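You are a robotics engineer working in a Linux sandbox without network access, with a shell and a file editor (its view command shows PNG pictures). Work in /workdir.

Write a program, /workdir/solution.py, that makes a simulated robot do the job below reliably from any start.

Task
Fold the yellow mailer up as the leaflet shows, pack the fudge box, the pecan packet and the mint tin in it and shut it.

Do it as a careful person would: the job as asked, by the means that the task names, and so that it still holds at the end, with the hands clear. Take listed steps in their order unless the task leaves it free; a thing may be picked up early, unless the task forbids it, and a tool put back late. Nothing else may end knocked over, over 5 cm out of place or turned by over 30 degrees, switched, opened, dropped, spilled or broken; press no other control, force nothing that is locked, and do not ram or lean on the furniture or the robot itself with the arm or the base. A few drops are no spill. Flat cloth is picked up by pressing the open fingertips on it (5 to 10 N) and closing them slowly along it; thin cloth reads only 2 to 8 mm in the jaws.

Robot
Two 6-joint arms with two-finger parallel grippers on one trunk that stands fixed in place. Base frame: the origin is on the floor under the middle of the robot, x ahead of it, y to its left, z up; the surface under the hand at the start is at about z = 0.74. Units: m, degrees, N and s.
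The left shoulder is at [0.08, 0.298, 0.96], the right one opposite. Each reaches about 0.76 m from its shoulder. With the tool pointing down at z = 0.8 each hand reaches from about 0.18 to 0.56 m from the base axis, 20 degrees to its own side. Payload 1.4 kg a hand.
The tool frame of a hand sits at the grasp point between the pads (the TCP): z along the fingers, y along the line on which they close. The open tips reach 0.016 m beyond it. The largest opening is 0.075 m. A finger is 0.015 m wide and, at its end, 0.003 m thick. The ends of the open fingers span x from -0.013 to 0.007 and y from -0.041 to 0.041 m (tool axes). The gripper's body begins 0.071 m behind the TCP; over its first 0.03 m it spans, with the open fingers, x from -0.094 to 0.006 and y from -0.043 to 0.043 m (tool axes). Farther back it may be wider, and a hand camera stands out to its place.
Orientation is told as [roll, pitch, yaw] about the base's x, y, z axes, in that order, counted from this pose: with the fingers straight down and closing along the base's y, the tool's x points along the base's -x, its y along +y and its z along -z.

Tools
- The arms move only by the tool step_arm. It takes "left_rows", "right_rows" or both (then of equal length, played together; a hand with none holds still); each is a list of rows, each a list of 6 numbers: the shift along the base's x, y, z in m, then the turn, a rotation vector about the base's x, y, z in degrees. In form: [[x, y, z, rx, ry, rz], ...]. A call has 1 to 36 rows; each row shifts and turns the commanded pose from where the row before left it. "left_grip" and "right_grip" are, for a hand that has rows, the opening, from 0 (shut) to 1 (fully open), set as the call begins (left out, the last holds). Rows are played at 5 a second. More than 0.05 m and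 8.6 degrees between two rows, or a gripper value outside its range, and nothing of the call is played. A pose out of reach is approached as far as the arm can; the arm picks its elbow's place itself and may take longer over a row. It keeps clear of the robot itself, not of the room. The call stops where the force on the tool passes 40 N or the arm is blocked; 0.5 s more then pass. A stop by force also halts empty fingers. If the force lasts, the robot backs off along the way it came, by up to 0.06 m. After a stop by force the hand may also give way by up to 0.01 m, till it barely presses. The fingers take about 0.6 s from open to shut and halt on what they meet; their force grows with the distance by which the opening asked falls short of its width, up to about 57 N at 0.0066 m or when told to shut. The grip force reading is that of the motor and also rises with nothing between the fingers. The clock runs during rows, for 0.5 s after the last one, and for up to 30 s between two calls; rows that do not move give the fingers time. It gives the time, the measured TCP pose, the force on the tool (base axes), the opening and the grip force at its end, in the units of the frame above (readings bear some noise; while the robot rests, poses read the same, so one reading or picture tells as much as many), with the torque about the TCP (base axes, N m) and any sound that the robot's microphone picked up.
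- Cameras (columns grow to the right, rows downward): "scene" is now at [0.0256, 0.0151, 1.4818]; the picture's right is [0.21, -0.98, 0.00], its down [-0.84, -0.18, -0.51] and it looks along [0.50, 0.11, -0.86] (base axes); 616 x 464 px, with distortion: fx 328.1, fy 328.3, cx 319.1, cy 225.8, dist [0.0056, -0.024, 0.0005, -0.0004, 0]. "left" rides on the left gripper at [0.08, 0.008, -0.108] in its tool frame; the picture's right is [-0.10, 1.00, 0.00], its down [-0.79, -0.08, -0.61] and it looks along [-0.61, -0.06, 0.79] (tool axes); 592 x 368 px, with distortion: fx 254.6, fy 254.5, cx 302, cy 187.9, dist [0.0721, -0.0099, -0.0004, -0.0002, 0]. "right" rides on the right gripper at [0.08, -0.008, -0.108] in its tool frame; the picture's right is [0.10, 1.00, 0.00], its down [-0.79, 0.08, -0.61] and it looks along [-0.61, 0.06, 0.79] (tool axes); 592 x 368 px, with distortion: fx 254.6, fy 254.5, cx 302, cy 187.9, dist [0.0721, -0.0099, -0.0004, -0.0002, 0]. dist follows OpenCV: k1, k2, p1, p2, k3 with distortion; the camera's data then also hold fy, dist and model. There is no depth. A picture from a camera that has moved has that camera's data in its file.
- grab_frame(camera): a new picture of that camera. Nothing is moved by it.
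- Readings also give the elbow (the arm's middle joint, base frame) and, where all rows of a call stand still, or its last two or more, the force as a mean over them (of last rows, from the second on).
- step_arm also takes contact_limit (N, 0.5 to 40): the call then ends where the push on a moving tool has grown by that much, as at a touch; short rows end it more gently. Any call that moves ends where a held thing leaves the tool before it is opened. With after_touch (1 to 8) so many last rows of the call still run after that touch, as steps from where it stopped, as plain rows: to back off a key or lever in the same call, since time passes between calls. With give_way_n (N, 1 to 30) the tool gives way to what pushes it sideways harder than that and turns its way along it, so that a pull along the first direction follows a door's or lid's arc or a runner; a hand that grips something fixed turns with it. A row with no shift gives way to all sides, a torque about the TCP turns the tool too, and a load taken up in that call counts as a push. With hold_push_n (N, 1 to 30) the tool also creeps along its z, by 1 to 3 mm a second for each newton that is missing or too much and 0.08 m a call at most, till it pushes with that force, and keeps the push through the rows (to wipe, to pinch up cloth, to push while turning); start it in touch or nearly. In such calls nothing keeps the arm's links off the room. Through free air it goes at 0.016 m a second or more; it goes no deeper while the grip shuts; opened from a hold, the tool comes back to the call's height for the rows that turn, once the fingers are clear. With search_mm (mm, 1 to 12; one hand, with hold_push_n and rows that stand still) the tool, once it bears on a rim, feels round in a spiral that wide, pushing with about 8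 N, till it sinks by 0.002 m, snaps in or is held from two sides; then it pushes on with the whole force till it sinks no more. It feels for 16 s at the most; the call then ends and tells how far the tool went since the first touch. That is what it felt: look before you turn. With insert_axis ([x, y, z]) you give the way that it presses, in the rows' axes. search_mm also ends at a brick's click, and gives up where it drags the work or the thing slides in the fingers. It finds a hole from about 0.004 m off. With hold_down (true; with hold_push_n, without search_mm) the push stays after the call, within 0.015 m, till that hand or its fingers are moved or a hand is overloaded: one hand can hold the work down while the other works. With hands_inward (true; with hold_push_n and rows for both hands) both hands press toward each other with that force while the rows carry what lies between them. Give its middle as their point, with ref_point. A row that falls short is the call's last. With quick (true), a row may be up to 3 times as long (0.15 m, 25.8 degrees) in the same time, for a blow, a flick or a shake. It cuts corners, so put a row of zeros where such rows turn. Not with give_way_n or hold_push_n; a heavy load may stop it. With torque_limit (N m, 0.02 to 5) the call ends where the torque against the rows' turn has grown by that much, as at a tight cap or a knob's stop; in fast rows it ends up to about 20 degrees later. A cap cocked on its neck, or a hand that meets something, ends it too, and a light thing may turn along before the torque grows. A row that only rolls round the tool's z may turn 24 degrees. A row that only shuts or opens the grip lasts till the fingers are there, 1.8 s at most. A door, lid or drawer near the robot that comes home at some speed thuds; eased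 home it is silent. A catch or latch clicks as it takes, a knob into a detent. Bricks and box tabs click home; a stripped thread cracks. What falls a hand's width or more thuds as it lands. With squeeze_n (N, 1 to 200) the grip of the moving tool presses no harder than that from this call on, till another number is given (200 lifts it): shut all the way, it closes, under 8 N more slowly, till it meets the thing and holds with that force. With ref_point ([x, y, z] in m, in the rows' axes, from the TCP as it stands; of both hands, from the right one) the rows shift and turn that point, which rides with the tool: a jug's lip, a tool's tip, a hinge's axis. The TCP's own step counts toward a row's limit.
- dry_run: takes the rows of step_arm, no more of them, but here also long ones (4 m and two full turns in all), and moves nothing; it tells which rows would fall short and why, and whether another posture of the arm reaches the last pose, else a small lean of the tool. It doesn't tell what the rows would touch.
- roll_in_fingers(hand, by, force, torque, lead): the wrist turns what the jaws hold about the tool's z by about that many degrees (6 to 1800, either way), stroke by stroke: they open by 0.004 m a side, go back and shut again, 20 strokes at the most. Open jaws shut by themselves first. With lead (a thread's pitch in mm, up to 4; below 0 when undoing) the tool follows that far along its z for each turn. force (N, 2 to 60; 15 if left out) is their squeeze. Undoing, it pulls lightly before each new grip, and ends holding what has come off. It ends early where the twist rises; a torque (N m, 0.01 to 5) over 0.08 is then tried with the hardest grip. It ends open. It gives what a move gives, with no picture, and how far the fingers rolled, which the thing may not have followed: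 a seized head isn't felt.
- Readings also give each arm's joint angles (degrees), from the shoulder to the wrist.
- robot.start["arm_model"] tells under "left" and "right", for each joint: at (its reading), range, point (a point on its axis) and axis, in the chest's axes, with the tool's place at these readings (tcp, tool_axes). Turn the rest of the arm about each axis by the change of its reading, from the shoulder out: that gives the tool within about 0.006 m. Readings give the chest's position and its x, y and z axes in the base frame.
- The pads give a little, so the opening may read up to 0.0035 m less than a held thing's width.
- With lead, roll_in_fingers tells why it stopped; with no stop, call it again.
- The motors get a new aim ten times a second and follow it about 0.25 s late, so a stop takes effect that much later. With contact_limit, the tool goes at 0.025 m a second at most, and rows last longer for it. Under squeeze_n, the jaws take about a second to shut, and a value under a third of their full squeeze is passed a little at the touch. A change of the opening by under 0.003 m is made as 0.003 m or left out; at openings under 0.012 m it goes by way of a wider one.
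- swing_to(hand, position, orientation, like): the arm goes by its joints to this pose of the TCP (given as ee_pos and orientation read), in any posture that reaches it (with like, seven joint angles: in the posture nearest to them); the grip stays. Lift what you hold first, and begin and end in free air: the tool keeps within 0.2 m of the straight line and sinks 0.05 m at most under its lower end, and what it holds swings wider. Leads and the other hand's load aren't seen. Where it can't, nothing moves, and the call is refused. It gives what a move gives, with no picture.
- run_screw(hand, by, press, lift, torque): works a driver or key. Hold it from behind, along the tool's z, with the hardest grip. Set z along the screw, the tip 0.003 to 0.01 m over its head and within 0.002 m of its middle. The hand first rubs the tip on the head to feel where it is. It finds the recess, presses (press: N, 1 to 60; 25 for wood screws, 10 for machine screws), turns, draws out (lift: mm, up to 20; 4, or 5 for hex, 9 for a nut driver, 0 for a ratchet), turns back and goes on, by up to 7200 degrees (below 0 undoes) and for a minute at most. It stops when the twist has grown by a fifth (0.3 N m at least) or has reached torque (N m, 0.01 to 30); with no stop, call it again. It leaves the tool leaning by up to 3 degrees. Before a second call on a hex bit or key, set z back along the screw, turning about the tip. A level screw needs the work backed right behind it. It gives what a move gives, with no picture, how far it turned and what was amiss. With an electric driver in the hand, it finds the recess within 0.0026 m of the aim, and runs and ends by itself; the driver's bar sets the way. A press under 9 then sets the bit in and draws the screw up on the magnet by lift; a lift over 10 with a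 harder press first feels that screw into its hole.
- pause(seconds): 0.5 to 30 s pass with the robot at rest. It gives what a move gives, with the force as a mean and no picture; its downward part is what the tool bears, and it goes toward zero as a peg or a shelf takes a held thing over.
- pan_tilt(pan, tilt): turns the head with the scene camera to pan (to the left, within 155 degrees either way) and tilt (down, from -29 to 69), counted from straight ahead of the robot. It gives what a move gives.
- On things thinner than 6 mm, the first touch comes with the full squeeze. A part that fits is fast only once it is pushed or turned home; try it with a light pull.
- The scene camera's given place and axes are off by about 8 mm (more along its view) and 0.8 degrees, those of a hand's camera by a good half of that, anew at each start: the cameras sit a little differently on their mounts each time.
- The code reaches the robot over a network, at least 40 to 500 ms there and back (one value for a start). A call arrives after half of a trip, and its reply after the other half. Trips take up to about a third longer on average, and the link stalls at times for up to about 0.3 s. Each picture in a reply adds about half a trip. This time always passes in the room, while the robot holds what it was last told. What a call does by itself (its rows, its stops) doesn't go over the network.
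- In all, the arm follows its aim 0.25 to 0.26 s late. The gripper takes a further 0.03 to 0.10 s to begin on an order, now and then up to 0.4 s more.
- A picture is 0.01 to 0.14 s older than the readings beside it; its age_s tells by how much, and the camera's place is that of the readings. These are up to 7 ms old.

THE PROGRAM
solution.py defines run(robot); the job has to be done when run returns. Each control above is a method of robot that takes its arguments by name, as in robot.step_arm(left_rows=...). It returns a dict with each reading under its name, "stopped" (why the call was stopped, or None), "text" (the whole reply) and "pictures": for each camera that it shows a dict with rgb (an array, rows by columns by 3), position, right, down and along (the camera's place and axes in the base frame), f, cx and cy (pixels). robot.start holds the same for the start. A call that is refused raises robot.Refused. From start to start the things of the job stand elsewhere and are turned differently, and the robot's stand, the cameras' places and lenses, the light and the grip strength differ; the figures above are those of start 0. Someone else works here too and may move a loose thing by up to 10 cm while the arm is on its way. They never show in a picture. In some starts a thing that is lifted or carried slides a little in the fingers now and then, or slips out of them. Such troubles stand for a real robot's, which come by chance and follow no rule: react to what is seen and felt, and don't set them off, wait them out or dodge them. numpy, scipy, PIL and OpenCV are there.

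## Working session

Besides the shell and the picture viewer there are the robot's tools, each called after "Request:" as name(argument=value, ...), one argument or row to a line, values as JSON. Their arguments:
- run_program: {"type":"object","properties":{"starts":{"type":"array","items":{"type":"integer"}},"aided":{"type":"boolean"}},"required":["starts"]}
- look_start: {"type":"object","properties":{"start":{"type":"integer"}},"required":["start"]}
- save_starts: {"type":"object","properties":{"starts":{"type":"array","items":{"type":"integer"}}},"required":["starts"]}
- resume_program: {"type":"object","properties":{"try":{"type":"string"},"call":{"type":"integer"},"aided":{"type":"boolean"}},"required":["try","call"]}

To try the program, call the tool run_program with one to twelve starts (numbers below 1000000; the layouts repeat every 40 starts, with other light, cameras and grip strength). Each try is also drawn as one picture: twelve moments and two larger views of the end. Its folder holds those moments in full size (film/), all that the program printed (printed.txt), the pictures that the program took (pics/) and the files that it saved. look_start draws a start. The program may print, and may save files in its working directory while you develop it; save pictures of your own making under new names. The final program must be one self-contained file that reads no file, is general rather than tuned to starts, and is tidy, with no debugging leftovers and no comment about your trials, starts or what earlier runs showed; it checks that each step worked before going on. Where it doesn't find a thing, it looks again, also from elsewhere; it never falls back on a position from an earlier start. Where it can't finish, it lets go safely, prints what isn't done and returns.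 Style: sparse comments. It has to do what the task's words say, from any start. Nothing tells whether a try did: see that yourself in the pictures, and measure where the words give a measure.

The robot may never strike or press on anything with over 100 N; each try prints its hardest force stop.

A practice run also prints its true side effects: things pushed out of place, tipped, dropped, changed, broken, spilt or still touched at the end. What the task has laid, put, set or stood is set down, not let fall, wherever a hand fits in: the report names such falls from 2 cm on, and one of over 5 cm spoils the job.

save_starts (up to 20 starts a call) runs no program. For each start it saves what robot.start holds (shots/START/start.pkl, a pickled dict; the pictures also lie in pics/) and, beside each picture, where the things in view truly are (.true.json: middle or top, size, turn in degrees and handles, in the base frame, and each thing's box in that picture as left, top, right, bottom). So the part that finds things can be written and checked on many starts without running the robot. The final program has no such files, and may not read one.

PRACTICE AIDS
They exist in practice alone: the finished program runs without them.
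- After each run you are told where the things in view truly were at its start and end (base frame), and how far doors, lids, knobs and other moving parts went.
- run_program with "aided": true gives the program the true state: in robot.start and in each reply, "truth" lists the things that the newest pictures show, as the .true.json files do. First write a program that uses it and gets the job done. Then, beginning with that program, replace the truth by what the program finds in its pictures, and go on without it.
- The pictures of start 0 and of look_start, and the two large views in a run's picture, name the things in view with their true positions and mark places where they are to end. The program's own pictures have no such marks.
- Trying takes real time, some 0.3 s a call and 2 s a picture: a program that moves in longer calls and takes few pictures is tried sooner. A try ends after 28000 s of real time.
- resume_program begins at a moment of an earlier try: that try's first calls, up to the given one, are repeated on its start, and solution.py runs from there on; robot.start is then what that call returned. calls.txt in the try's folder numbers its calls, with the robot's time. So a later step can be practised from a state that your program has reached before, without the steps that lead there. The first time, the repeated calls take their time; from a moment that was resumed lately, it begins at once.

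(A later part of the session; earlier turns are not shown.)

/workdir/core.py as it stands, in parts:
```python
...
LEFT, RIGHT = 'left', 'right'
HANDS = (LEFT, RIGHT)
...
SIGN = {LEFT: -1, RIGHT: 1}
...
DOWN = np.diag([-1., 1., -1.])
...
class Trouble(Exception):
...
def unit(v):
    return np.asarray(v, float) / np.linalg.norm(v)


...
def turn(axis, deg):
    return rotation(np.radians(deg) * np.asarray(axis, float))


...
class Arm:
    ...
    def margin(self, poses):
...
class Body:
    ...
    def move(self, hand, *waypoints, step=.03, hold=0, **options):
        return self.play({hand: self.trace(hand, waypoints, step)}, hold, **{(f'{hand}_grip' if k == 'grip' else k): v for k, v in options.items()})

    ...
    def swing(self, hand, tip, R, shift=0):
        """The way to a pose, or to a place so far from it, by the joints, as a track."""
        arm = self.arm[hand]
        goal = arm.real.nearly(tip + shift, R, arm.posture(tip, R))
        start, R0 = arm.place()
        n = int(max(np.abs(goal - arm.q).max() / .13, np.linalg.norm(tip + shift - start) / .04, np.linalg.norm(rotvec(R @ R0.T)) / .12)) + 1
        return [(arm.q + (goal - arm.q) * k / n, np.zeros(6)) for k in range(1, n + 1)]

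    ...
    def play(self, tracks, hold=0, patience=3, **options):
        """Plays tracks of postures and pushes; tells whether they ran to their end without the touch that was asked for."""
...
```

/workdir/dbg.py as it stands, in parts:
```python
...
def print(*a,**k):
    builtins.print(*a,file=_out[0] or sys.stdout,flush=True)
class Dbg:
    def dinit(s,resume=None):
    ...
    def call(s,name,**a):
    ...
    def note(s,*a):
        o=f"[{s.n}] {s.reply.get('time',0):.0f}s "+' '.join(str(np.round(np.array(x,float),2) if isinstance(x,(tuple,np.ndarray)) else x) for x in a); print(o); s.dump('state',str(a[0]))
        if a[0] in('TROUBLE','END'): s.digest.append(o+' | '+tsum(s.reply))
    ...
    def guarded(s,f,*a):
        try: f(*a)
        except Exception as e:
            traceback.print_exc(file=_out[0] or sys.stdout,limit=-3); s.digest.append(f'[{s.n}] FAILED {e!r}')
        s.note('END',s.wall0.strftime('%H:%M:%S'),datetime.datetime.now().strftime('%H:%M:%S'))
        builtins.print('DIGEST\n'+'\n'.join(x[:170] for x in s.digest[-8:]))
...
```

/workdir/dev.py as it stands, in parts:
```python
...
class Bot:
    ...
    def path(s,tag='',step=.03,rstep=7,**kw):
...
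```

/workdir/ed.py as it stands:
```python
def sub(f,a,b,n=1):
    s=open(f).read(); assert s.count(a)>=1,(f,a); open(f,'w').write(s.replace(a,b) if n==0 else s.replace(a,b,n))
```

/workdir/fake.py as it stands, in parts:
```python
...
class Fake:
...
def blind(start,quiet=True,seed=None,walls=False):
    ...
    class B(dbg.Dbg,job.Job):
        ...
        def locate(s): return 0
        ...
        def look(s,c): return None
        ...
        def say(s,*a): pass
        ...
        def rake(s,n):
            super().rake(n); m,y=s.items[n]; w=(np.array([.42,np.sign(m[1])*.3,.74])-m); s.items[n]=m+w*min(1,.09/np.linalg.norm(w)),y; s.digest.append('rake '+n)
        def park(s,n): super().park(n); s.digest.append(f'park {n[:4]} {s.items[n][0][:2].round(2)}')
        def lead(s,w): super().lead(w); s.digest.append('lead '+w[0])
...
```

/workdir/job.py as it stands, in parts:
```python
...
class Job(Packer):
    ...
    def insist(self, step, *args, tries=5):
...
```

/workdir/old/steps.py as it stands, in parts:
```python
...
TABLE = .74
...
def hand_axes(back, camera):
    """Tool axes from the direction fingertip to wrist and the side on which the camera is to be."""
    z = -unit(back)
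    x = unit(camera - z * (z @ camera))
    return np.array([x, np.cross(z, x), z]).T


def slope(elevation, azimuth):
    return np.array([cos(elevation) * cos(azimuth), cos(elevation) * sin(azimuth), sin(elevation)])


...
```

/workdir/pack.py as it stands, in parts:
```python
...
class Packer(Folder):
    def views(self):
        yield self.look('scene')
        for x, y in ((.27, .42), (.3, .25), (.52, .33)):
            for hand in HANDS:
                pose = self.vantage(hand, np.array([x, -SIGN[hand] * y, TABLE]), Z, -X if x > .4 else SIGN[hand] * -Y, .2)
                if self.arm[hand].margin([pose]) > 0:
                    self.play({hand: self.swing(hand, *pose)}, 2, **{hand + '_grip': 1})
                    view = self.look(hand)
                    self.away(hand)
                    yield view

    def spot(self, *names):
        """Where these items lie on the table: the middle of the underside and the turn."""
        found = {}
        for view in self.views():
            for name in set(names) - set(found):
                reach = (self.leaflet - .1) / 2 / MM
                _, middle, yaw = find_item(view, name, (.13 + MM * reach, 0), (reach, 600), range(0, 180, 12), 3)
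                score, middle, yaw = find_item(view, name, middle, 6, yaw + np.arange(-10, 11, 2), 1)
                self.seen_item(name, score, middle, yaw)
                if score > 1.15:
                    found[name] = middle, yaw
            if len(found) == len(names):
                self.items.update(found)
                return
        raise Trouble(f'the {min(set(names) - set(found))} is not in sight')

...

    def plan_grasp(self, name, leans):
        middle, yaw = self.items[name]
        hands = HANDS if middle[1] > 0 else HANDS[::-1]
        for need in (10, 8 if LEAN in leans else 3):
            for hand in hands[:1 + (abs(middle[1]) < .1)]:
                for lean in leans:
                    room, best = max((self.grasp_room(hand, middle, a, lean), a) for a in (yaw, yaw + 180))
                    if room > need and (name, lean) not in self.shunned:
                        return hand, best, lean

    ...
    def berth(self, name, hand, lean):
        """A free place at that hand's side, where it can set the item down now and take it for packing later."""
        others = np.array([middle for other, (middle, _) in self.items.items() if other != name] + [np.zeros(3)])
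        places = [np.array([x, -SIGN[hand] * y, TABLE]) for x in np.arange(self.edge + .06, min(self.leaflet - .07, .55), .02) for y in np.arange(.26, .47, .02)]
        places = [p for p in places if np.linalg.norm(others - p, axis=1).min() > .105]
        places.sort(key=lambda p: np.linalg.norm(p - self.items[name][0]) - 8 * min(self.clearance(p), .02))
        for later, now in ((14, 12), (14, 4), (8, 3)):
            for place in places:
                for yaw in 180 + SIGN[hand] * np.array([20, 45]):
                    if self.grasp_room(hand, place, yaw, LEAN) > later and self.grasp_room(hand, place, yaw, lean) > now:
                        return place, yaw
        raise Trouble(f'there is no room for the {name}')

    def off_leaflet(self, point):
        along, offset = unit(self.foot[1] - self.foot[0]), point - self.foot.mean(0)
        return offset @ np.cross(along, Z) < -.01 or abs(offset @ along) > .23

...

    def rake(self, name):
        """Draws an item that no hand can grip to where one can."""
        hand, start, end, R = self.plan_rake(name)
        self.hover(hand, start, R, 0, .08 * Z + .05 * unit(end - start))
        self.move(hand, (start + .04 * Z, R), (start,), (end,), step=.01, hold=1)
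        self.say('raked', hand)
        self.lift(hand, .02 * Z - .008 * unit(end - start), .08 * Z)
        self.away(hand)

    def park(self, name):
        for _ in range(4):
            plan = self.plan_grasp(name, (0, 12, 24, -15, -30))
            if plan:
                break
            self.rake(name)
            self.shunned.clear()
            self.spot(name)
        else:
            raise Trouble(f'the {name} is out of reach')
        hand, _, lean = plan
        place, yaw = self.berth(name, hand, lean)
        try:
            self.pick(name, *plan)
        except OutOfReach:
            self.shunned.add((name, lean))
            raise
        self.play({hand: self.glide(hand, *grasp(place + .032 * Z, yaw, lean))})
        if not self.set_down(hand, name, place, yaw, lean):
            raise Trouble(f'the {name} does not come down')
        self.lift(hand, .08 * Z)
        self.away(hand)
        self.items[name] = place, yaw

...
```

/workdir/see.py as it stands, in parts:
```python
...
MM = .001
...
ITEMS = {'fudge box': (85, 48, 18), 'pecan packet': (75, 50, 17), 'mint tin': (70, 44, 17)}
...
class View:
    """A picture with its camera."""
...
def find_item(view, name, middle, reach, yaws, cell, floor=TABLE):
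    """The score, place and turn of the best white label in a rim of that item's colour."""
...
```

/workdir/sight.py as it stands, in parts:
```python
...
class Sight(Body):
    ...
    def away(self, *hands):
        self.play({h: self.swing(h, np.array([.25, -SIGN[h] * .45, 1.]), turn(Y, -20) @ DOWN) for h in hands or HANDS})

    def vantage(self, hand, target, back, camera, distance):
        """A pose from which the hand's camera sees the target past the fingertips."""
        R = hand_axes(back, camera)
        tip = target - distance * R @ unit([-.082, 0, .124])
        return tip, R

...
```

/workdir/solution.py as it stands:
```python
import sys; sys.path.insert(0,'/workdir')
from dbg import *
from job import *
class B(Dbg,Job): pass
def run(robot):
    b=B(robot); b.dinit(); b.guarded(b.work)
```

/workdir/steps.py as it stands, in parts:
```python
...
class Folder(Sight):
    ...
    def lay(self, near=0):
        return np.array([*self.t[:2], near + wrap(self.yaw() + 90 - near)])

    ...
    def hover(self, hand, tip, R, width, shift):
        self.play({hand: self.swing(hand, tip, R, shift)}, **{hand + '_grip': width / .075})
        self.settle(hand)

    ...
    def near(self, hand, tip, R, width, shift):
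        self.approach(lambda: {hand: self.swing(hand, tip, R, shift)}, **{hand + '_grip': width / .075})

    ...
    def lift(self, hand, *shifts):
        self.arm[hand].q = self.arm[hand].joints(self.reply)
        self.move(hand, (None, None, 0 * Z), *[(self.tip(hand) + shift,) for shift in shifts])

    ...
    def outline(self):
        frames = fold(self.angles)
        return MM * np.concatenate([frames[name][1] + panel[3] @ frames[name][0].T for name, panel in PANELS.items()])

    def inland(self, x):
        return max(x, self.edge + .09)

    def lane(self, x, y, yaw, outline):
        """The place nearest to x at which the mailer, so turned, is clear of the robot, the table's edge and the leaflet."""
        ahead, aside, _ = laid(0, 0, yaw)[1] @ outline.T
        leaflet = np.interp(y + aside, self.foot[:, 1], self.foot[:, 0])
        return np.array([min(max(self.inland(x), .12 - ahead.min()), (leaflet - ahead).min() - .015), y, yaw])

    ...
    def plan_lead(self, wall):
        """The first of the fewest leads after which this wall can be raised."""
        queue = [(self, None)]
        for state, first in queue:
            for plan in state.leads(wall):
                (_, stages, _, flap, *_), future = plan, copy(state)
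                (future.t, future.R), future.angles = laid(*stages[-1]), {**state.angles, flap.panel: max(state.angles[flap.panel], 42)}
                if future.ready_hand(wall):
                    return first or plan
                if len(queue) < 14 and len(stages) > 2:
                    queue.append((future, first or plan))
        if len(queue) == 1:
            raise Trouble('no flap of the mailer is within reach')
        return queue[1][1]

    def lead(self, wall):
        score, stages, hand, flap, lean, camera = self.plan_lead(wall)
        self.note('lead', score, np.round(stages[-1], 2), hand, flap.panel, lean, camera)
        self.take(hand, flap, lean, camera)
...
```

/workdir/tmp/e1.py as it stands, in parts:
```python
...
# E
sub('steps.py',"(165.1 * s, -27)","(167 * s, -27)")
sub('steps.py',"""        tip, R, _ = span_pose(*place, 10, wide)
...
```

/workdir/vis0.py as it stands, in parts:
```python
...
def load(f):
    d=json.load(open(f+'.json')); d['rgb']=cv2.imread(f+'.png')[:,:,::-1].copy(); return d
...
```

```bash
cd /workdir && cat > tmp/fp.py <<'E'
import sys; sys.path.insert(0,'/workdir')
import pickle,glob
from see import *
F=pickle.load(open('/workdir/tmp/feet.pkl','rb'))
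for d in sorted(glob.glob('/workdir/runs/11[0-5]_start*')):
    n=int(d.split('start')[1])%40
    ps=sorted(glob.glob(d+'/p0[0-9][0-9]_scene.pkl'))
    if not ps: continue
    v=View(pickle.load(open(ps[0],'rb'))); x0=F[n][:,0].min()+.03
    if x0>.84: continue
    print(d[14:],[(name[:3],round(float(r[0]),2),r[1][:2].round(2).tolist()) for name in ITEMS for r in [find_item(v,name,((x0+.86)/2,0),((.86-x0)/2/MM,600),range(0,180,12),3)] if r[0]>.7])
E
OMP_NUM_THREADS=1 python3 tmp/fp.py | cut -c1-200
```

```text
110_start10 []
110_start13 []
110_start14 []
110_start15 []
110_start16 []
110_start18 []
110_start19 []
110_start20 []
110_start21 []
110_start23 []
110_start24 []
110_start26 []
115_start15 []
115_start16 []
115_start27 []
115_start28 []
115_start29 []
115_start30 []
115_start31 []
115_start32 []
115_start33 []
115_start34 []
115_start35 []
115_start39 []
```

```bash
cd /workdir && python3 - <<'E'
from ed import sub
sub('pack.py','''        for x, y in ((.27, .42), (.3, .25), (.52, .33)):
            for hand in HANDS:
                pose = self.vantage(hand, np.array([x, -SIGN[hand] * y, TABLE]), Z, -X if x > .4 else SIGN[hand] * -Y, .2)
                if self.arm[hand].margin([pose]) > 0:
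                    self.play({hand: self.swing(hand, *pose)}, 2, **{hand + '_grip': 1})
                    view = self.look(hand)
                    self.away(hand)
                    yield view
''','''        for (x, y, z, pitch), hand in product(((.24, .42, .9, 15), (.26, .2, .92, 15), (.45, .36, .98, -15)), HANDS):
            self.hover(hand, np.array([x, -SIGN[hand] * y, z]), turn(Y, pitch) @ DOWN, 0, 0)
            view = self.look(hand)
            self.away(hand)
            yield view
''')
sub('pack.py','''                reach = (self.leaflet - .1) / 2 / MM
                _, middle, yaw = find_item(view, name, (.13 + MM * reach, 0), (reach, 600), range(0, 180, 12), 3)
''','''                _, middle, yaw = find_item(view, name, (.47, 0), (340, 620), range(0, 180, 12), 3)
''')
sub('steps.py','''        if len(queue) == 1:
            raise Trouble('no flap of the mailer is within reach')
        return queue[1][1]

    def lead(self, wall):
        score, stages, hand, flap, lean, camera = self.plan_lead(wall)
''','''        return queue[1][1] if queue[1:] else None

    def drag(self):
        """Presses the fingertips on the mailer's base and draws it toward the robot's middle."""
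        hand = LEFT if self.t[1] > 0 else RIGHT
        tip, R = self.t + .003 * Z, hand_axes(slope(58, 180 + 25 * SIGN[hand]), -X)
        way = self.lane(.4, 0, self.lay()[2], self.outline())[:2] - self.t[:2]
        self.near(hand, tip, R, 0, .06 * Z)
        self.move(hand, (tip + .01 * Z, R), (tip,), (None, None, -7 * Z), step=.01, hold=1)
        self.say('on', hand)
        self.move(hand, (tip + np.r_[way, 0],), step=.01, hold=1)
        self.say('drawn', hand)
        self.t = self.t + np.r_[way, 0] / 2
        self.lift(hand, .06 * Z)
        self.away(hand)
        self.locate()

    def lead(self, wall):
        plan = self.plan_lead(wall)
        if not plan:
            return self.drag()
        score, stages, hand, flap, lean, camera = plan
''')
E
cat > tmp/drag_wrap.py <<'E'
import sys; sys.path.insert(0,'/workdir')
from dbg import *
from job import *
class B(Dbg,Job):
    def go(s):
        s.call('pan_tilt', pan=0, tilt=60)
        s.insist(s.survey); s.insist(s.clear_table)
        s.note('before',s.lay()); s.drag(); s.note('after',s.lay())
def run(robot):
    b=B(robot); b.dinit(); b.guarded(b.go)
E
cp tmp/drag_wrap.py solution.py; OMP_NUM_THREADS=1 python3 - <<'E'
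import sys; sys.path.insert(0,'/workdir')
from fake import *
import job
from steps import *
s=job.Job(Fake(39)); s.away()
for (x, y, z, pitch), hand in product(((.24, .42, .9, 15), (.26, .2, .92, 15), (.45, .36, .98, -15)), HANDS):
    print(x,y,hand,s.arm[hand].margin([(np.array([x, -SIGN[hand] * y, z]), turn(Y, pitch) @ DOWN)]))
for x in (.48,.54,.58,.62):
  for y in (0.01,.1,.2):
    R=hand_axes(slope(58, 180 + 25 * SIGN[LEFT]), -X)
    print(x,y,round(s.arm[LEFT].margin([(np.array([x,y,.8]),R),(np.array([x,y,.743]),R),(np.array([.4,0,.743]),R)])),end='; ')
E
```

```text
0.24 0.42 left 16.929967196340463
0.24 0.42 right 16.934352798062143
0.26 0.2 left 11.477048450449129
0.26 0.2 right 11.486841353643928
0.45 0.36 left 18.902776523428138
0.45 0.36 right 18.899248485936134
0.48 0.01 22; 0.48 0.1 22; 0.48 0.2 22; 0.54 0.01 22; 0.54 0.1 22; 0.54 0.2 22; 0.58 0.01 22; 0.58 0.1 22; 0.58 0.2 22; 0.62 0.01 7; 0.62 0.1 22; 0.62 0.2 22; 
```

Request:
run_program(
  starts=[19,1,39],
  aided=true,
)

```text
start 19: the program ran to its end; ended at 130 s after 79 calls; force stops 0; side effects: none; picture: runs/116_start19/film.png
truly, at the start (base frame, m): yellow mailer middle [0.54, -0.058, 0.741], turned 119.0 degrees; fudge box middle [0.407, 0.368, 0.749], turned 127.0 degrees; yellow mailer inside top [0.536, -0.06, 0.743], turned 119.0 degrees; pecan packet middle [0.342, 0.258, 0.748], turned 10.0 degrees; mint tin middle [0.399, -0.381, 0.748], turned 41.0 degrees; yellow mailer lid middle [0.389, -0.14, 0.741], turned to -0.0 degrees (shut 90.0, open 0.0); yellow mailer tuck flap middle [0.318, -0.179, 0.741], turned to -0.0 degrees (shut 90.0, open 0.0); yellow mailer left lid wing middle [0.44, -0.233, 0.741], turned to 0.0 degrees (shut 90.0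, open 0.0); yellow mailer right lid wing middle [0.339, -0.047, 0.741], turned to 0.0 degrees (shut 90.0, open 0.0); yellow mailer back wall middle [0.464, -0.1, 0.741], turned to -0.0 degrees (shut 90.0, open 0.0); yellow mailer left back ear middle [0.52, -0.199, 0.741], turned to 0.0 degrees (shut 90.0, open 0.0); yellow mailer right back ear middle [0.411, 0.001, 0.741], turned to 0.0 degrees (shut 90.0, open 0.0); yellow mailer left outer wall middle [0.6, -0.169, 0.741], turned to -0.0 degrees (shut 90.0, open 0.0); yellow mailer right outer wall middle [0.48, 0.052, 0.741], turned to -0.0 degrees (shut 90.0, open 0.0); yellow mailer left wall top middle [0.617, -0.2, 0.741], turned to 0.0 degrees (shut 90.0, open 0.0); yellow mailer right wall top middle [0.462, 0.084, 0.741], turned to 0.0 degrees (shut 90.0, open 0.0)
truly, at the end (base frame, m): yellow mailer middle [0.438, -0.014, 0.741], turned 123.0 degrees; fudge box middle [0.407, 0.368, 0.749], turned 127.0 degrees; yellow mailer inside top [0.435, -0.016, 0.743], turned 123.0 degrees; pecan packet middle [0.304, 0.4, 0.748], turned -43.0 degrees; mint tin middle [0.399, -0.381, 0.748], turned 41.0 degrees; yellow mailer left lid wing middle [0.354, -0.197, 0.742], turned to 0.1 degrees (shut 90.0, open 0.0); yellow mailer tuck flap middle [0.227, -0.153, 0.741], turned to -0.0 degrees (shut 90.0, open 0.0); yellow mailer right inner wall middle [0.329, 0.15, 0.742], turned to -0.0 degrees (shut 90.0, open 0.0); yellow mailer lid middle [0.295, -0.109, 0.742], turned to -0.0 degrees (shut 90.0, open 0.0); yellow mailer left back ear middle [0.43, -0.156, 0.742], turned to 0.2 degrees (shut 90.0, open 0.0); yellow mailer right wall top middle [0.349, 0.121, 0.742], turned to -0.0 degrees (shut 90.0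, open 0.0)
truly, parts that move: yellow mailer lid turns from 90 (shut) to 0 (open) degrees: -0 at the start, -0 to -0 on the way, -0 at the end; yellow mailer tuck flap turns from 90 (shut) to 0 (open) degrees: -0 at the start, -0 to -0 on the way, -0 at the end; yellow mailer left lid wing turns from 90 (shut) to 0 (open) degrees: 0 at the start, 0 to 0.1 on the way, 0.1 at the end; yellow mailer right lid wing turns from 90 (shut) to 0 (open) degrees: 0 at the start, 0 to 0 on the way, 0 at the end; yellow mailer back wall turns from 90 (shut) to 0 (open) degrees: -0 at the start, -0 to -0 on the way, 0 at the end; yellow mailer left back ear turns from 90 (shut) to 0 (open) degrees: 0 at the start, 0 to 0.2 on the way, 0.2 at the end; yellow mailer right back ear turns from 90 (shut) to 0 (open) degrees: 0 at the start, 0 to 0 on the way, 0 at the end; yellow mailer left outer wall turns from 90 (shut) to 0 (open) degrees: -0 at the start, -0 to -0 on the way, 0 at the end
DIGEST
[47] 80s TROUBLE clear_table the pecan packet is not in the fingers park>pick>check_load | M[0.54, -0.058, 0.741] y119 t0 
[79] 129s END 08:11:41 08:13:35 | M[0.438, -0.014, 0.741] y123 t0

start 1: the program ran to its end; ended at 144 s after 78 calls; force stops 0; side effects: none; picture: runs/116_start1/film.png
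truly, at the start (base frame, m): yellow mailer middle [0.518, -0.126, 0.741], turned 66.0 degrees; fudge box middle [0.485, 0.358, 0.749], turned -81.0 degrees; yellow mailer inside top [0.514, -0.124, 0.743], turned 66.0 degrees; pecan packet middle [0.347, 0.251, 0.748], turned -152.0 degrees; mint tin middle [0.363, -0.247, 0.748], turned -28.0 degrees; yellow mailer tuck flap middle [0.287, -0.025, 0.741], turned to -0.0 degrees (shut 90.0, open 0.0); yellow mailer right lid wing middle [0.403, 0.04, 0.741], turned to 0.0 degrees (shut 90.0, open 0.0); yellow mailer left inner wall middle [0.439, -0.306, 0.741], turned to 0.0 degrees (shut 90.0, open 0.0); yellow mailer lid middle [0.361, -0.057, 0.741], turned to -0.0 degrees (shut 90.0, open 0.0); yellow mailer left wall top middle [0.453, -0.274, 0.741], turned to 0.0 degrees (shut 90.0, open 0.0); yellow mailer right back ear middle [0.486, 0.013, 0.741], turned to 0.0 degrees (shut 90.0, open 0.0); yellow mailer left back ear middle [0.395, -0.196, 0.741], turned to 0.0 degrees (shut 90.0, open 0.0); yellow mailer left outer wall middle [0.468, -0.241, 0.741], turned to -0.0 degrees (shut 90.0, open 0.0); yellow mailer left lid wing middle [0.319, -0.154, 0.741], turned to 0.0 degrees (shut 90.0, open 0.0); yellow mailer back wall middle [0.439, -0.091, 0.741], turned to -0.0 degrees (shut 90.0, open 0.0); yellow mailer left front ear middle [0.551, -0.264, 0.741], turned to -0.0 degrees (shut 90.0, open 0.0)
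truly, at the end (base frame, m): yellow mailer middle [0.455, -0.036, 0.741], turned 69.0 degrees; fudge box middle [0.485, 0.358, 0.749], turned -81.0 degrees; yellow mailer inside top [0.451, -0.034, 0.743], turned 69.0 degrees; pecan packet middle [0.364, 0.378, 0.748], turned 160.0 degrees; mint tin middle [0.363, -0.44, 0.748], turned 20.0 degrees; yellow mailer left inner wall middle [0.383, -0.219, 0.742], turned to 0.0 degrees (shut 90.0, open 0.0); yellow mailer left wall top middle [0.396, -0.186, 0.742], turned to 0.0 degrees (shut 90.0, open 0.0); yellow mailer right lid wing middle [0.334, 0.126, 0.742], turned to 0.1 degrees (shut 90.0, open 0.0); yellow mailer left outer wall middle [0.409, -0.153, 0.741], turned to 0.0 degrees (shut 90.0, open 0.0)
truly, parts that move: yellow mailer tuck flap turns from 90 (shut) to 0 (open) degrees: -0 at the start, -0 to -0 on the way, -0 at the end; yellow mailer right lid wing turns from 90 (shut) to 0 (open) degrees: 0 at the start, 0 to 0.1 on the way, 0.1 at the end; yellow mailer left inner wall turns from 90 (shut) to 0 (open) degrees: 0 at the start, 0 to 0 on the way, 0 at the end; yellow mailer lid turns from 90 (shut) to 0 (open) degrees: -0 at the start, -0.1 to -0 on the way, -0 at the end; yellow mailer left wall top turns from 90 (shut) to 0 (open) degrees: 0 at the start, 0 to 0 on the way, 0 at the end; yellow mailer right back ear turns from 90 (shut) to 0 (open) degrees: 0 at the start, 0 to 0 on the way, 0 at the end; yellow mailer left back ear turns from 90 (shut) to 0 (open) degrees: 0 at the start, 0 to 0.2 on the way, 0.2 at the end; yellow mailer left outer wall turns from 90 (shut) to 0 (open) degrees: -0 at the start, -0 to -0 on the way, 0 at the end
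DIGEST
[78] 143s END 08:11:40 08:13:50 | M[0.455, -0.036, 0.741] y69 t0

start 39: the program ran to its end; ended at 223 s after 126 calls; force stops 0; side effects: none; picture: runs/116_start39/film.png
truly, at the start (base frame, m): yellow mailer middle [0.47, 0.007, 0.741], turned 86.0 degrees; fudge box middle [0.301, 0.305, 0.749], turned 177.0 degrees; yellow mailer inside top [0.466, 0.008, 0.743], turned 86.0 degrees; pecan packet middle [0.19, 0.206, 0.748], turned 65.0 degrees; mint tin middle [0.257, -0.201, 0.748], turned 100.0 degrees; yellow mailer right back ear middle [0.393, 0.126, 0.741], turned to 0.0 degrees (shut 90.0, open 0.0); yellow mailer right lid wing middle [0.306, 0.124, 0.741], turned to 0.0 degrees (shut 90.0, open 0.0); yellow mailer right wall top middle [0.481, 0.169, 0.741], turned to 0.0 degrees (shut 90.0, open 0.0); yellow mailer right inner wall middle [0.483, 0.204, 0.741], turned to 0.0 degrees (shut 90.0, open 0.0); yellow mailer right outer wall middle [0.478, 0.133, 0.741], turned to -0.0 degrees (shut 90.0, open 0.0); yellow mailer left lid wing middle [0.292, -0.087, 0.741], turned to 0.0 degrees (shut 90.0, open 0.0); yellow mailer lid middle [0.299, 0.019, 0.741], turned to -0.0 degrees (shut 90.0, open 0.0); yellow mailer back wall middle [0.384, 0.013, 0.741], turned to -0.0 degrees (shut 90.0, open 0.0); yellow mailer tuck flap middle [0.218, 0.024, 0.741], turned to -0.0 degrees (shut 90.0, open 0.0); yellow mailer left back ear middle [0.378, -0.101, 0.741], turned to 0.0 degrees (shut 90.0, open 0.0); yellow mailer right front ear middle [0.562, 0.115, 0.741], turned to -0.0 degrees (shut 90.0, open 0.0)
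truly, at the end (base frame, m): yellow mailer middle [0.47, 0.007, 0.741], turned 86.0 degrees; fudge box middle [0.301, 0.305, 0.749], turned 177.0 degrees; yellow mailer inside top [0.466, 0.008, 0.743], turned 86.0 degrees; pecan packet middle [0.19, 0.206, 0.748], turned 65.0 degrees; mint tin middle [0.327, -0.385, 0.748], turned -136.0 degrees; yellow mailer right lid wing middle [0.306, 0.124, 0.741], turned to 0.0 degrees (shut 90.0, open 0.0); yellow mailer tuck flap middle [0.218, 0.024, 0.741], turned to -0.0 degrees (shut 90.0, open 0.0); yellow mailer right back ear middle [0.393, 0.126, 0.741], turned to 0.0 degrees (shut 90.0, open 0.0); yellow mailer lid middle [0.299, 0.019, 0.741], turned to -0.0 degrees (shut 90.0, open 0.0); yellow mailer back wall middle [0.384, 0.013, 0.741], turned to -0.0 degrees (shut 90.0, open 0.0); yellow mailer right inner wall middle [0.483, 0.204, 0.741], turned to 0.0 degrees (shut 90.0, open 0.0); yellow mailer right wall top middle [0.481, 0.169, 0.741], turned to 0.0 degrees (shut 90.0, open 0.0); yellow mailer right outer wall middle [0.478, 0.133, 0.741], turned to -0.0 degrees (shut 90.0, open 0.0); yellow mailer left lid wing middle [0.292, -0.087, 0.741], turned to 0.0 degrees (shut 90.0, open 0.0); yellow mailer left back ear middle [0.378, -0.101, 0.741], turned to 0.0 degrees (shut 90.0, open 0.0); yellow mailer right front ear middle [0.562, 0.115, 0.741], turned to -0.0 degrees (shut 90.0, open 0.0)
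truly, parts that move: yellow mailer right back ear turns from 90 (shut) to 0 (open) degrees: 0 at the start, 0 to 0 on the way, 0 at the end; yellow mailer right lid wing turns from 90 (shut) to 0 (open) degrees: 0 at the start, 0 to 0 on the way, 0 at the end; yellow mailer right wall top turns from 90 (shut) to 0 (open) degrees: 0 at the start, 0 to 0 on the way, 0 at the end; yellow mailer right inner wall turns from 90 (shut) to 0 (open) degrees: 0 at the start, 0 to 0 on the way, 0 at the end; yellow mailer right outer wall turns from 90 (shut) to 0 (open) degrees: -0 at the start, -0 to -0 on the way, -0 at the end; yellow mailer left lid wing turns from 90 (shut) to 0 (open) degrees: 0 at the start, 0 to 0 on the way, 0 at the end; yellow mailer lid turns from 90 (shut) to 0 (open) degrees: -0 at the start, -0 to -0 on the way, -0 at the end; yellow mailer back wall turns from 90 (shut) to 0 (open) degrees: -0 at the start, -0 to -0 on the way, -0 at the end
DIGEST
[62] 121s TROUBLE clear_table a move fell short park>rake>move>play>play | M[0.47, 0.007, 0.741] y86 t0 
[78] 146s TROUBLE clear_table a move fell short park>rake>move>play>play | M[0.47, 0.007, 0.741] y86 t0 
[94] 172s TROUBLE clear_table a move fell short park>rake>move>play>play | M[0.47, 0.007, 0.741] y86 t0 
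[110] 198s TROUBLE clear_table a move fell short park>rake>move>play>play | M[0.47, 0.007, 0.741] y86 t0 
[126] 223s TROUBLE clear_table a move fell short park>rake>move>play>play | M[0.47, 0.007, 0.741] y86 t0 
[126] FAILED OutOfReach('a move fell short')
[126] 223s END 08:11:40 08:14:46 | M[0.47, 0.007, 0.741] y86 t0
```

```bash
cd /workdir && awk -F'[][<>]' '$2>=30 && $2<=64' runs/116_start39/dbg.txt | cut -c1-260; ls runs/116_start39/film | head -20; grep -n "short" runs/116_start39/calls.txt | head -3 | cut -c1-400
```

```text
[36] 71s SURVEY gauge [1.39 8.29 0.  ] [1.14] foot [ 0.58 -0.31  0.66  0.06]
[36] 71s STEP clear_table
[37] see q0.97 err(0.0,-0.1,-0.0) moved 0/-0  | M[0.47, 0.007, 0.741] y86 t0 
[38] item fudge box 2.36 [0.296 0.307] 0 err[-0. -3.] 3 tilt 0
[38] item pecan packet -0.00 [ 0.125 -0.624] -10 err[ -62. -833.] -75 tilt 0
[38] item mint tin 2.31 [ 0.261 -0.195] 100 err[-2.  2.] 0 tilt 0
[42] item pecan packet 2.19 [0.181 0.214] 66 err[-6.  5.] 1 tilt 0
[46] item mint tin 2.19 [ 0.254 -0.204] 100 err[-9. -7.] 0 tilt 0
[47] follow [ 2 -5  2] r[-232 212 44] e[2 -5 2] F[1 0 2] w75.0/0  | M[0.47, 0.007, 0.741] y86 t0 
[48] follow [ 1 -4  2] r[-231 210 34] e[3 -7 4] F[-1 1 0] w75.0/0  | M[0.47, 0.007, 0.741] y86 t0 
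[49] follow [-1  3 -2] r[-229 203 30] e[2 -3 1] F[0 1 0] w75.0/0  | M[0.47, 0.007, 0.741] y86 t0 
[50] follow [ 0 -1  1] r[-230 208 5] e[2 -6 3] F[0 -1 0] w75.0/0  | M[0.47, 0.007, 0.741] y86 t0 
[51] grip r[-230 208 4] e[2 -6 4] F[0 -1 2] w43.8/10  | M[0.47, 0.007, 0.741] y86 t0 
[54] set r[-403 121 6] e[2 -5 -2] F[1 1 5] w43.8/10  | M[0.47, 0.007, 0.741] y86 t0 
[58] see q0.97 err(-0.0,-0.0,-0.0) moved 0/-0  | M[0.47, 0.007, 0.741] y86 t0 
  <61> left hand out of reach, approached as far as the arm can: row 1 (row 1: the arm would meet the robot's body; short by 0.008 m and 1.0 degrees)
  <62> left hand out of reach, approached as far as the arm can: row 2 (row 2: the arm would meet the robot's body; short by 0.009 m and 0.0 degrees)
[62] 121s TROUBLE clear_table a move fell short park>rake>move>play>play
00_0s.png
01_20s.png
02_41s.png
03_53s.png
04_72s.png
05_92s.png
06_130s.png
07_139s.png
08_169s.png
09_182s.png
10_208s.png
11_223s.png
```

View /workdir/runs/116_start39/film.png

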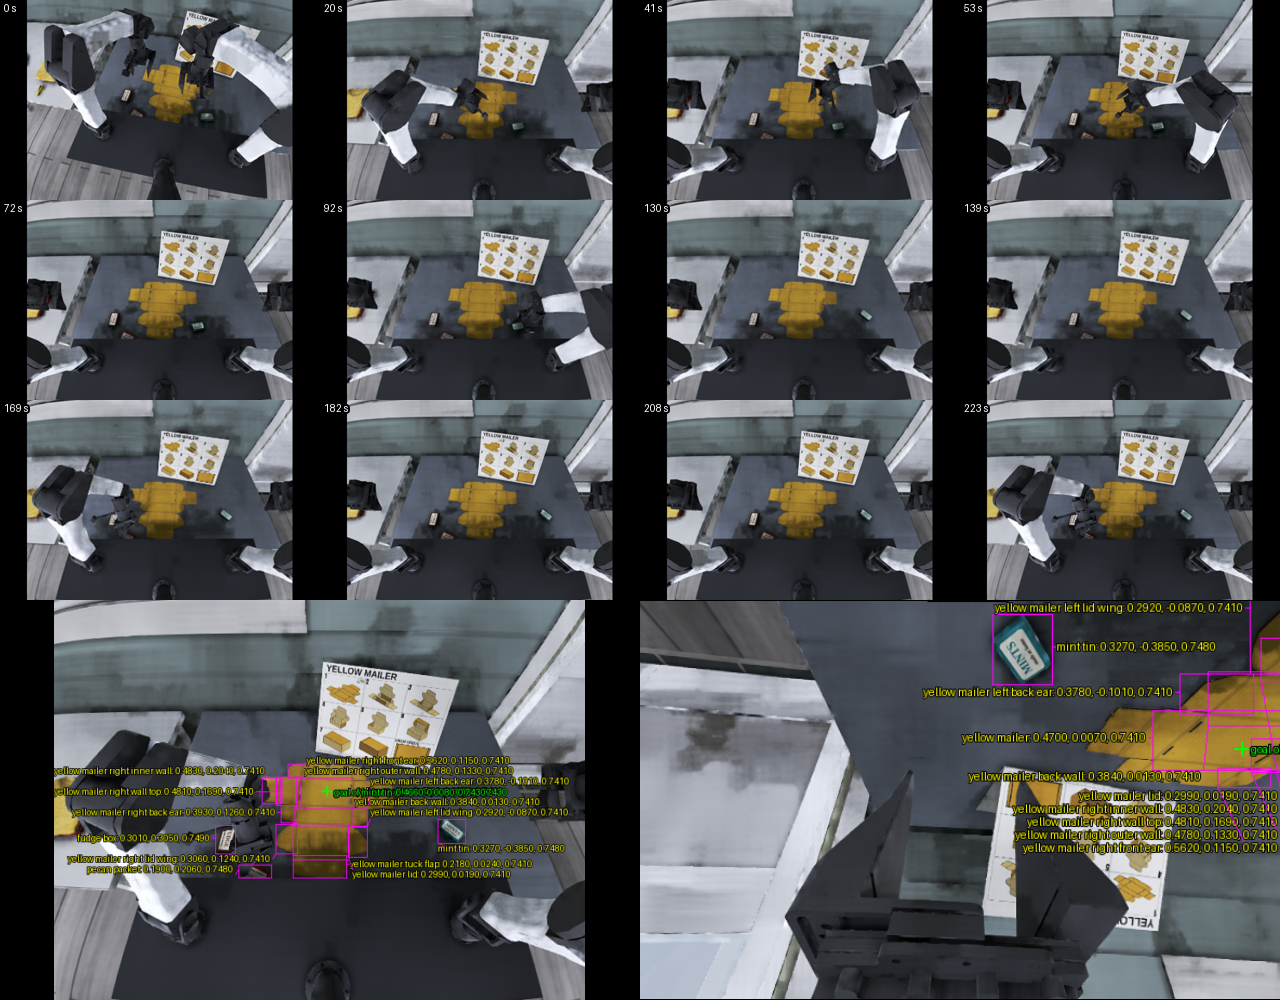

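```bash
cd /workdir && python3 - <<'E'
from ed import sub
s=open('steps.py').read()
a=s.index('    def drag(self):'); b=s.index('    def lead(self, wall):')
s=s[:a]+'''    def draw(self, spot, way):
        """Presses the fingertips on something that lies on the table and draws it along."""
        hand, heading, plans = LEFT if spot[1] > 0 else RIGHT, np.degrees(np.arctan2(way[1], way[0])), []
        for lean, aside, camera in product((15, 30, 42, 55), (0, -35, 35), (90, -90)):
            R = hand_axes(slope(90 - lean, heading + aside), slope(0, heading + aside + camera))
            plans.append((min(self.arm[hand].margin([(spot, R), (spot + .03 * Z, R), (spot + way, R)]), 16) - lean / 25 - abs(aside) / 50, R))
        self.note('draw', max(p[0] for p in plans), np.argmax([p[0] for p in plans]))
        R = max(plans, key=lambda plan: plan[0])[1]
        self.hover(hand, spot, R, 0, .07 * Z + .03 * unit(way))
        self.move(hand, (spot + .02 * Z, R), (spot,), (None, None, -7 * Z), step=.01, hold=1)
        self.say('on', hand)
        self.move(hand, (spot + way,), step=.01, hold=1)
        self.say('drawn', hand)
        self.lift(hand, .07 * Z)
        self.away(hand)

    def drag(self):
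        way = np.r_[self.lane(.4, 0, self.lay()[2], self.outline())[:2] - self.t[:2], 0]
        self.draw(self.t + .003 * Z, way)
        self.t = self.t + .7 * way
        self.locate()

'''+s[b:]
open('steps.py','w').write(s)
s=open('pack.py').read()
a=s.index('    def off_leaflet('); b=s.index('    def park(self, name):')
s=s[:a]+'''    def rake(self, name):
        """Draws an item that no hand can grip to where one can."""
        middle = self.items[name][0]
        way = np.array([.42, np.copysign(.3, middle[1]), TABLE]) - middle
        self.draw(middle + MM * ITEMS[name][2] * Z, way * min(1, .11 / np.linalg.norm(way)))

'''+s[b:]
open('pack.py','w').write(s)
E
grep -n "leaflet\|self.foot" *.py | grep -v "^fake\|^solution\|^dbg\|^final" | cut -c1-170 | head -30; cat > tmp/drag_wrap.py <<'E'
import sys; sys.path.insert(0,'/workdir')
from dbg import *
from job import *
class B(Dbg,Job):
    def go(s):
        s.call('pan_tilt', pan=0, tilt=60)
        s.insist(s.survey); s.insist(s.clear_table)
        s.note('before',s.lay()); s.drag(); s.note('after',s.lay())
def run(robot):
    b=B(robot); b.dinit(); b.guarded(b.go)
E
cp tmp/drag_wrap.py solution.py
```

```text
pack.py:92:        places = [np.array([x, -SIGN[hand] * y, TABLE]) for x in np.arange(self.edge + .06, min(self.leaflet - .07, .55), .02) for y in np.arange(.26, .47, .02
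see.py:293:def find_leaflet(view):
sight.py:62:    def note_backdrop(self, view, leaflet):
sight.py:66:        beyond = ((ground - leaflet[0]) @ unit(np.cross(leaflet[1] - leaflet[0], Z)) > .008) | (abs(ground[..., 1]) > .58)
sight.py:114:        """Finds the flat blank and the leaflet from above, then fits both arms and all cameras to the blank."""
sight.py:149:        """Fits the scene camera to the blank, and finds the leaflet with it."""
sight.py:152:        score, foot = find_leaflet(scene)
sight.py:154:            raise Trouble('the leaflet is not in sight')
sight.py:155:        self.foot, self.leaflet, self.edge = foot, foot[:, 0].min(), foot[:, 0].mean() - .46
steps.py:229:        """The place nearest to x at which the mailer, so turned, is clear of the robot, the table's edge and the leaflet."""
steps.py:231:        leaflet = np.interp(y + aside, self.foot[:, 1], self.foot[:, 0])
steps.py:232:        return np.array([min(max(self.inland(x), .12 - ahead.min()), (leaflet - ahead).min() - .015), y, yaw])
```

```bash
cd /workdir && python3 - <<'E'
from ed import sub
sub('pack.py','''        """Draws an item that no hand can grip to where one can."""
        middle = self.items[name][0]
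        way = np.array([.42, np.copysign(.3, middle[1]), TABLE]) - middle
        self.draw(middle + MM * ITEMS[name][2] * Z, way * min(1, .11 / np.linalg.norm(way)))
''','''        """Draws an item that no hand can grip toward where one can, clear of the others."""
        middle = self.items[name][0]
        goal = np.array([self.inland(.4), np.copysign(.3, middle[1]), TABLE])
        ways = [length * slope(0, heading) for length in (.05, .08, .11) for heading in range(0, 360, 20)]
        way = min(ways, key=lambda way: np.linalg.norm(middle + way - goal) - 2 * sum(min(self.gap(name, middle + way * u), .105) for u in (.5, 1)))
        self.draw(middle + MM * ITEMS[name][2] * Z, way)
''')
sub('pack.py','''    def plan_grasp(self, name, leans):
        middle, yaw = self.items[name]
        hands = HANDS if middle[1] > 0 else HANDS[::-1]
''','''    def gap(self, name, place):
        return min([np.linalg.norm(middle - place) for other, (middle, _) in self.items.items() if other != name], default=1)

    def plan_grasp(self, name, leans):
        middle, yaw = self.items[name]
        if self.gap(name, middle) < .085:
            return None
        hands = HANDS if middle[1] > 0 else HANDS[::-1]
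''')
sub('pack.py','''        others = np.array([middle for other, (middle, _) in self.items.items() if other != name] + [np.zeros(3)])
''','')
sub('pack.py','''min(self.leaflet - .07, .55), .02) for y in np.arange(.26, .47, .02)]
        places = [p for p in places if np.linalg.norm(others - p, axis=1).min() > .105]
''','''min(self.foot[:, 0].min() - .07, .55), .02) for y in np.arange(.26, .47, .02)]
        places = [p for p in places if self.gap(name, p) > .105]
''')
sub('sight.py','self.foot, self.leaflet, self.edge = foot, foot[:, 0].min(), foot[:, 0].mean() - .46','self.foot, self.edge = foot, foot[:, 0].mean() - .46')
s=open('fake.py').read()
s=s.replace('''            super().rake(n); m,y=s.items[n]; w=(np.array([.42,np.sign(m[1])*.3,.74])-m); s.items[n]=m+w*min(1,.09/np.linalg.norm(w)),y; s.digest.append('rake '+n)
''','''            super().rake(n); m,y=s.items[n]; s.items[n]=m+.8*s.way,y; s.digest.append('rake '+n+str(s.way.round(2)))
        def draw(s,spot,way): super().draw(spot,way); s.way=way
        def drag(s): super().drag(); s.digest.append('DRAG')
''')
open('fake.py','w').write(s)
E
export OMP_NUM_THREADS=1 OPENBLAS_NUM_THREADS=1; SEEDS='[3]' python3 fake.py 7 11 39 | cut -c1-330 & SEEDS='[None]' python3 fake.py 24 25 15 10 | cut -c1-330; wait
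```

```text
7 3 776s cpu10 424 [ 0.48 -0.08 65.05]; park fudg [0.41 0.38]; park peca [0.55 0.34]; DRAG; lead f; DRAG; lead f; lead f; lead b
11 3 775s cpu8 426 [ 0.4  -0.22 64.35]; park fudg [0.33 0.38]; park peca [0.45 0.38]; lead f; lead b; park mint [ 0.29 -0.42]
39 3 809s cpu8 442 [   0.48    0.05 -170.34]; park mint [ 0.33 -0.38]; rake pecan packet[0.11 0.   0.  ]; park peca [0.35 0.4 ]; park fudg [0.25 0.46]; lead f; lead b; lead b
24 None 825s cpu13 452 [  0.35  -0.05 -14.  ]; rake pecan packet[-0.11  0.    0.  ]; park peca [0.52 0.4 ]; park mint [ 0.42 -0.38]; park fudg [0.4  0.38]; lead f; lead f; lead b; lead b
25 None 878s cpu12 475 [  0.45  -0.04 -26.  ]; rake mint tin[-0.11  0.    0.  ]; park mint [ 0.54 -0.36]; rake pecan packet[-0.08  0.07  0.  ]; rake pecan packet[-0.08  0.07  0.  ]; park peca [0.46 0.38]; lead f; lead f; lead b; rake fudge box[-0.08 -0.07  0.  ]; park fudg [0.52 0.28]
15 None 799s cpu13 436 [  0.39   0.08 -19.  ]; park mint [ 0.41 -0.38]; lead f; lead f; lead b; lead b; rake pecan packet[-0.11  0.    0.  ]; park peca [0.51 0.32]
10 None 822s cpu11 449 [0.46 0.04 7.  ]; park peca [0.53 0.38]; park mint [ 0.47 -0.38]; lead f; lead f; lead b; rake fudge box[-0.06 -0.1   0.  ]; rake fudge box[-0.1  -0.04  0.  ]; park fudg [0.53 0.26]
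```

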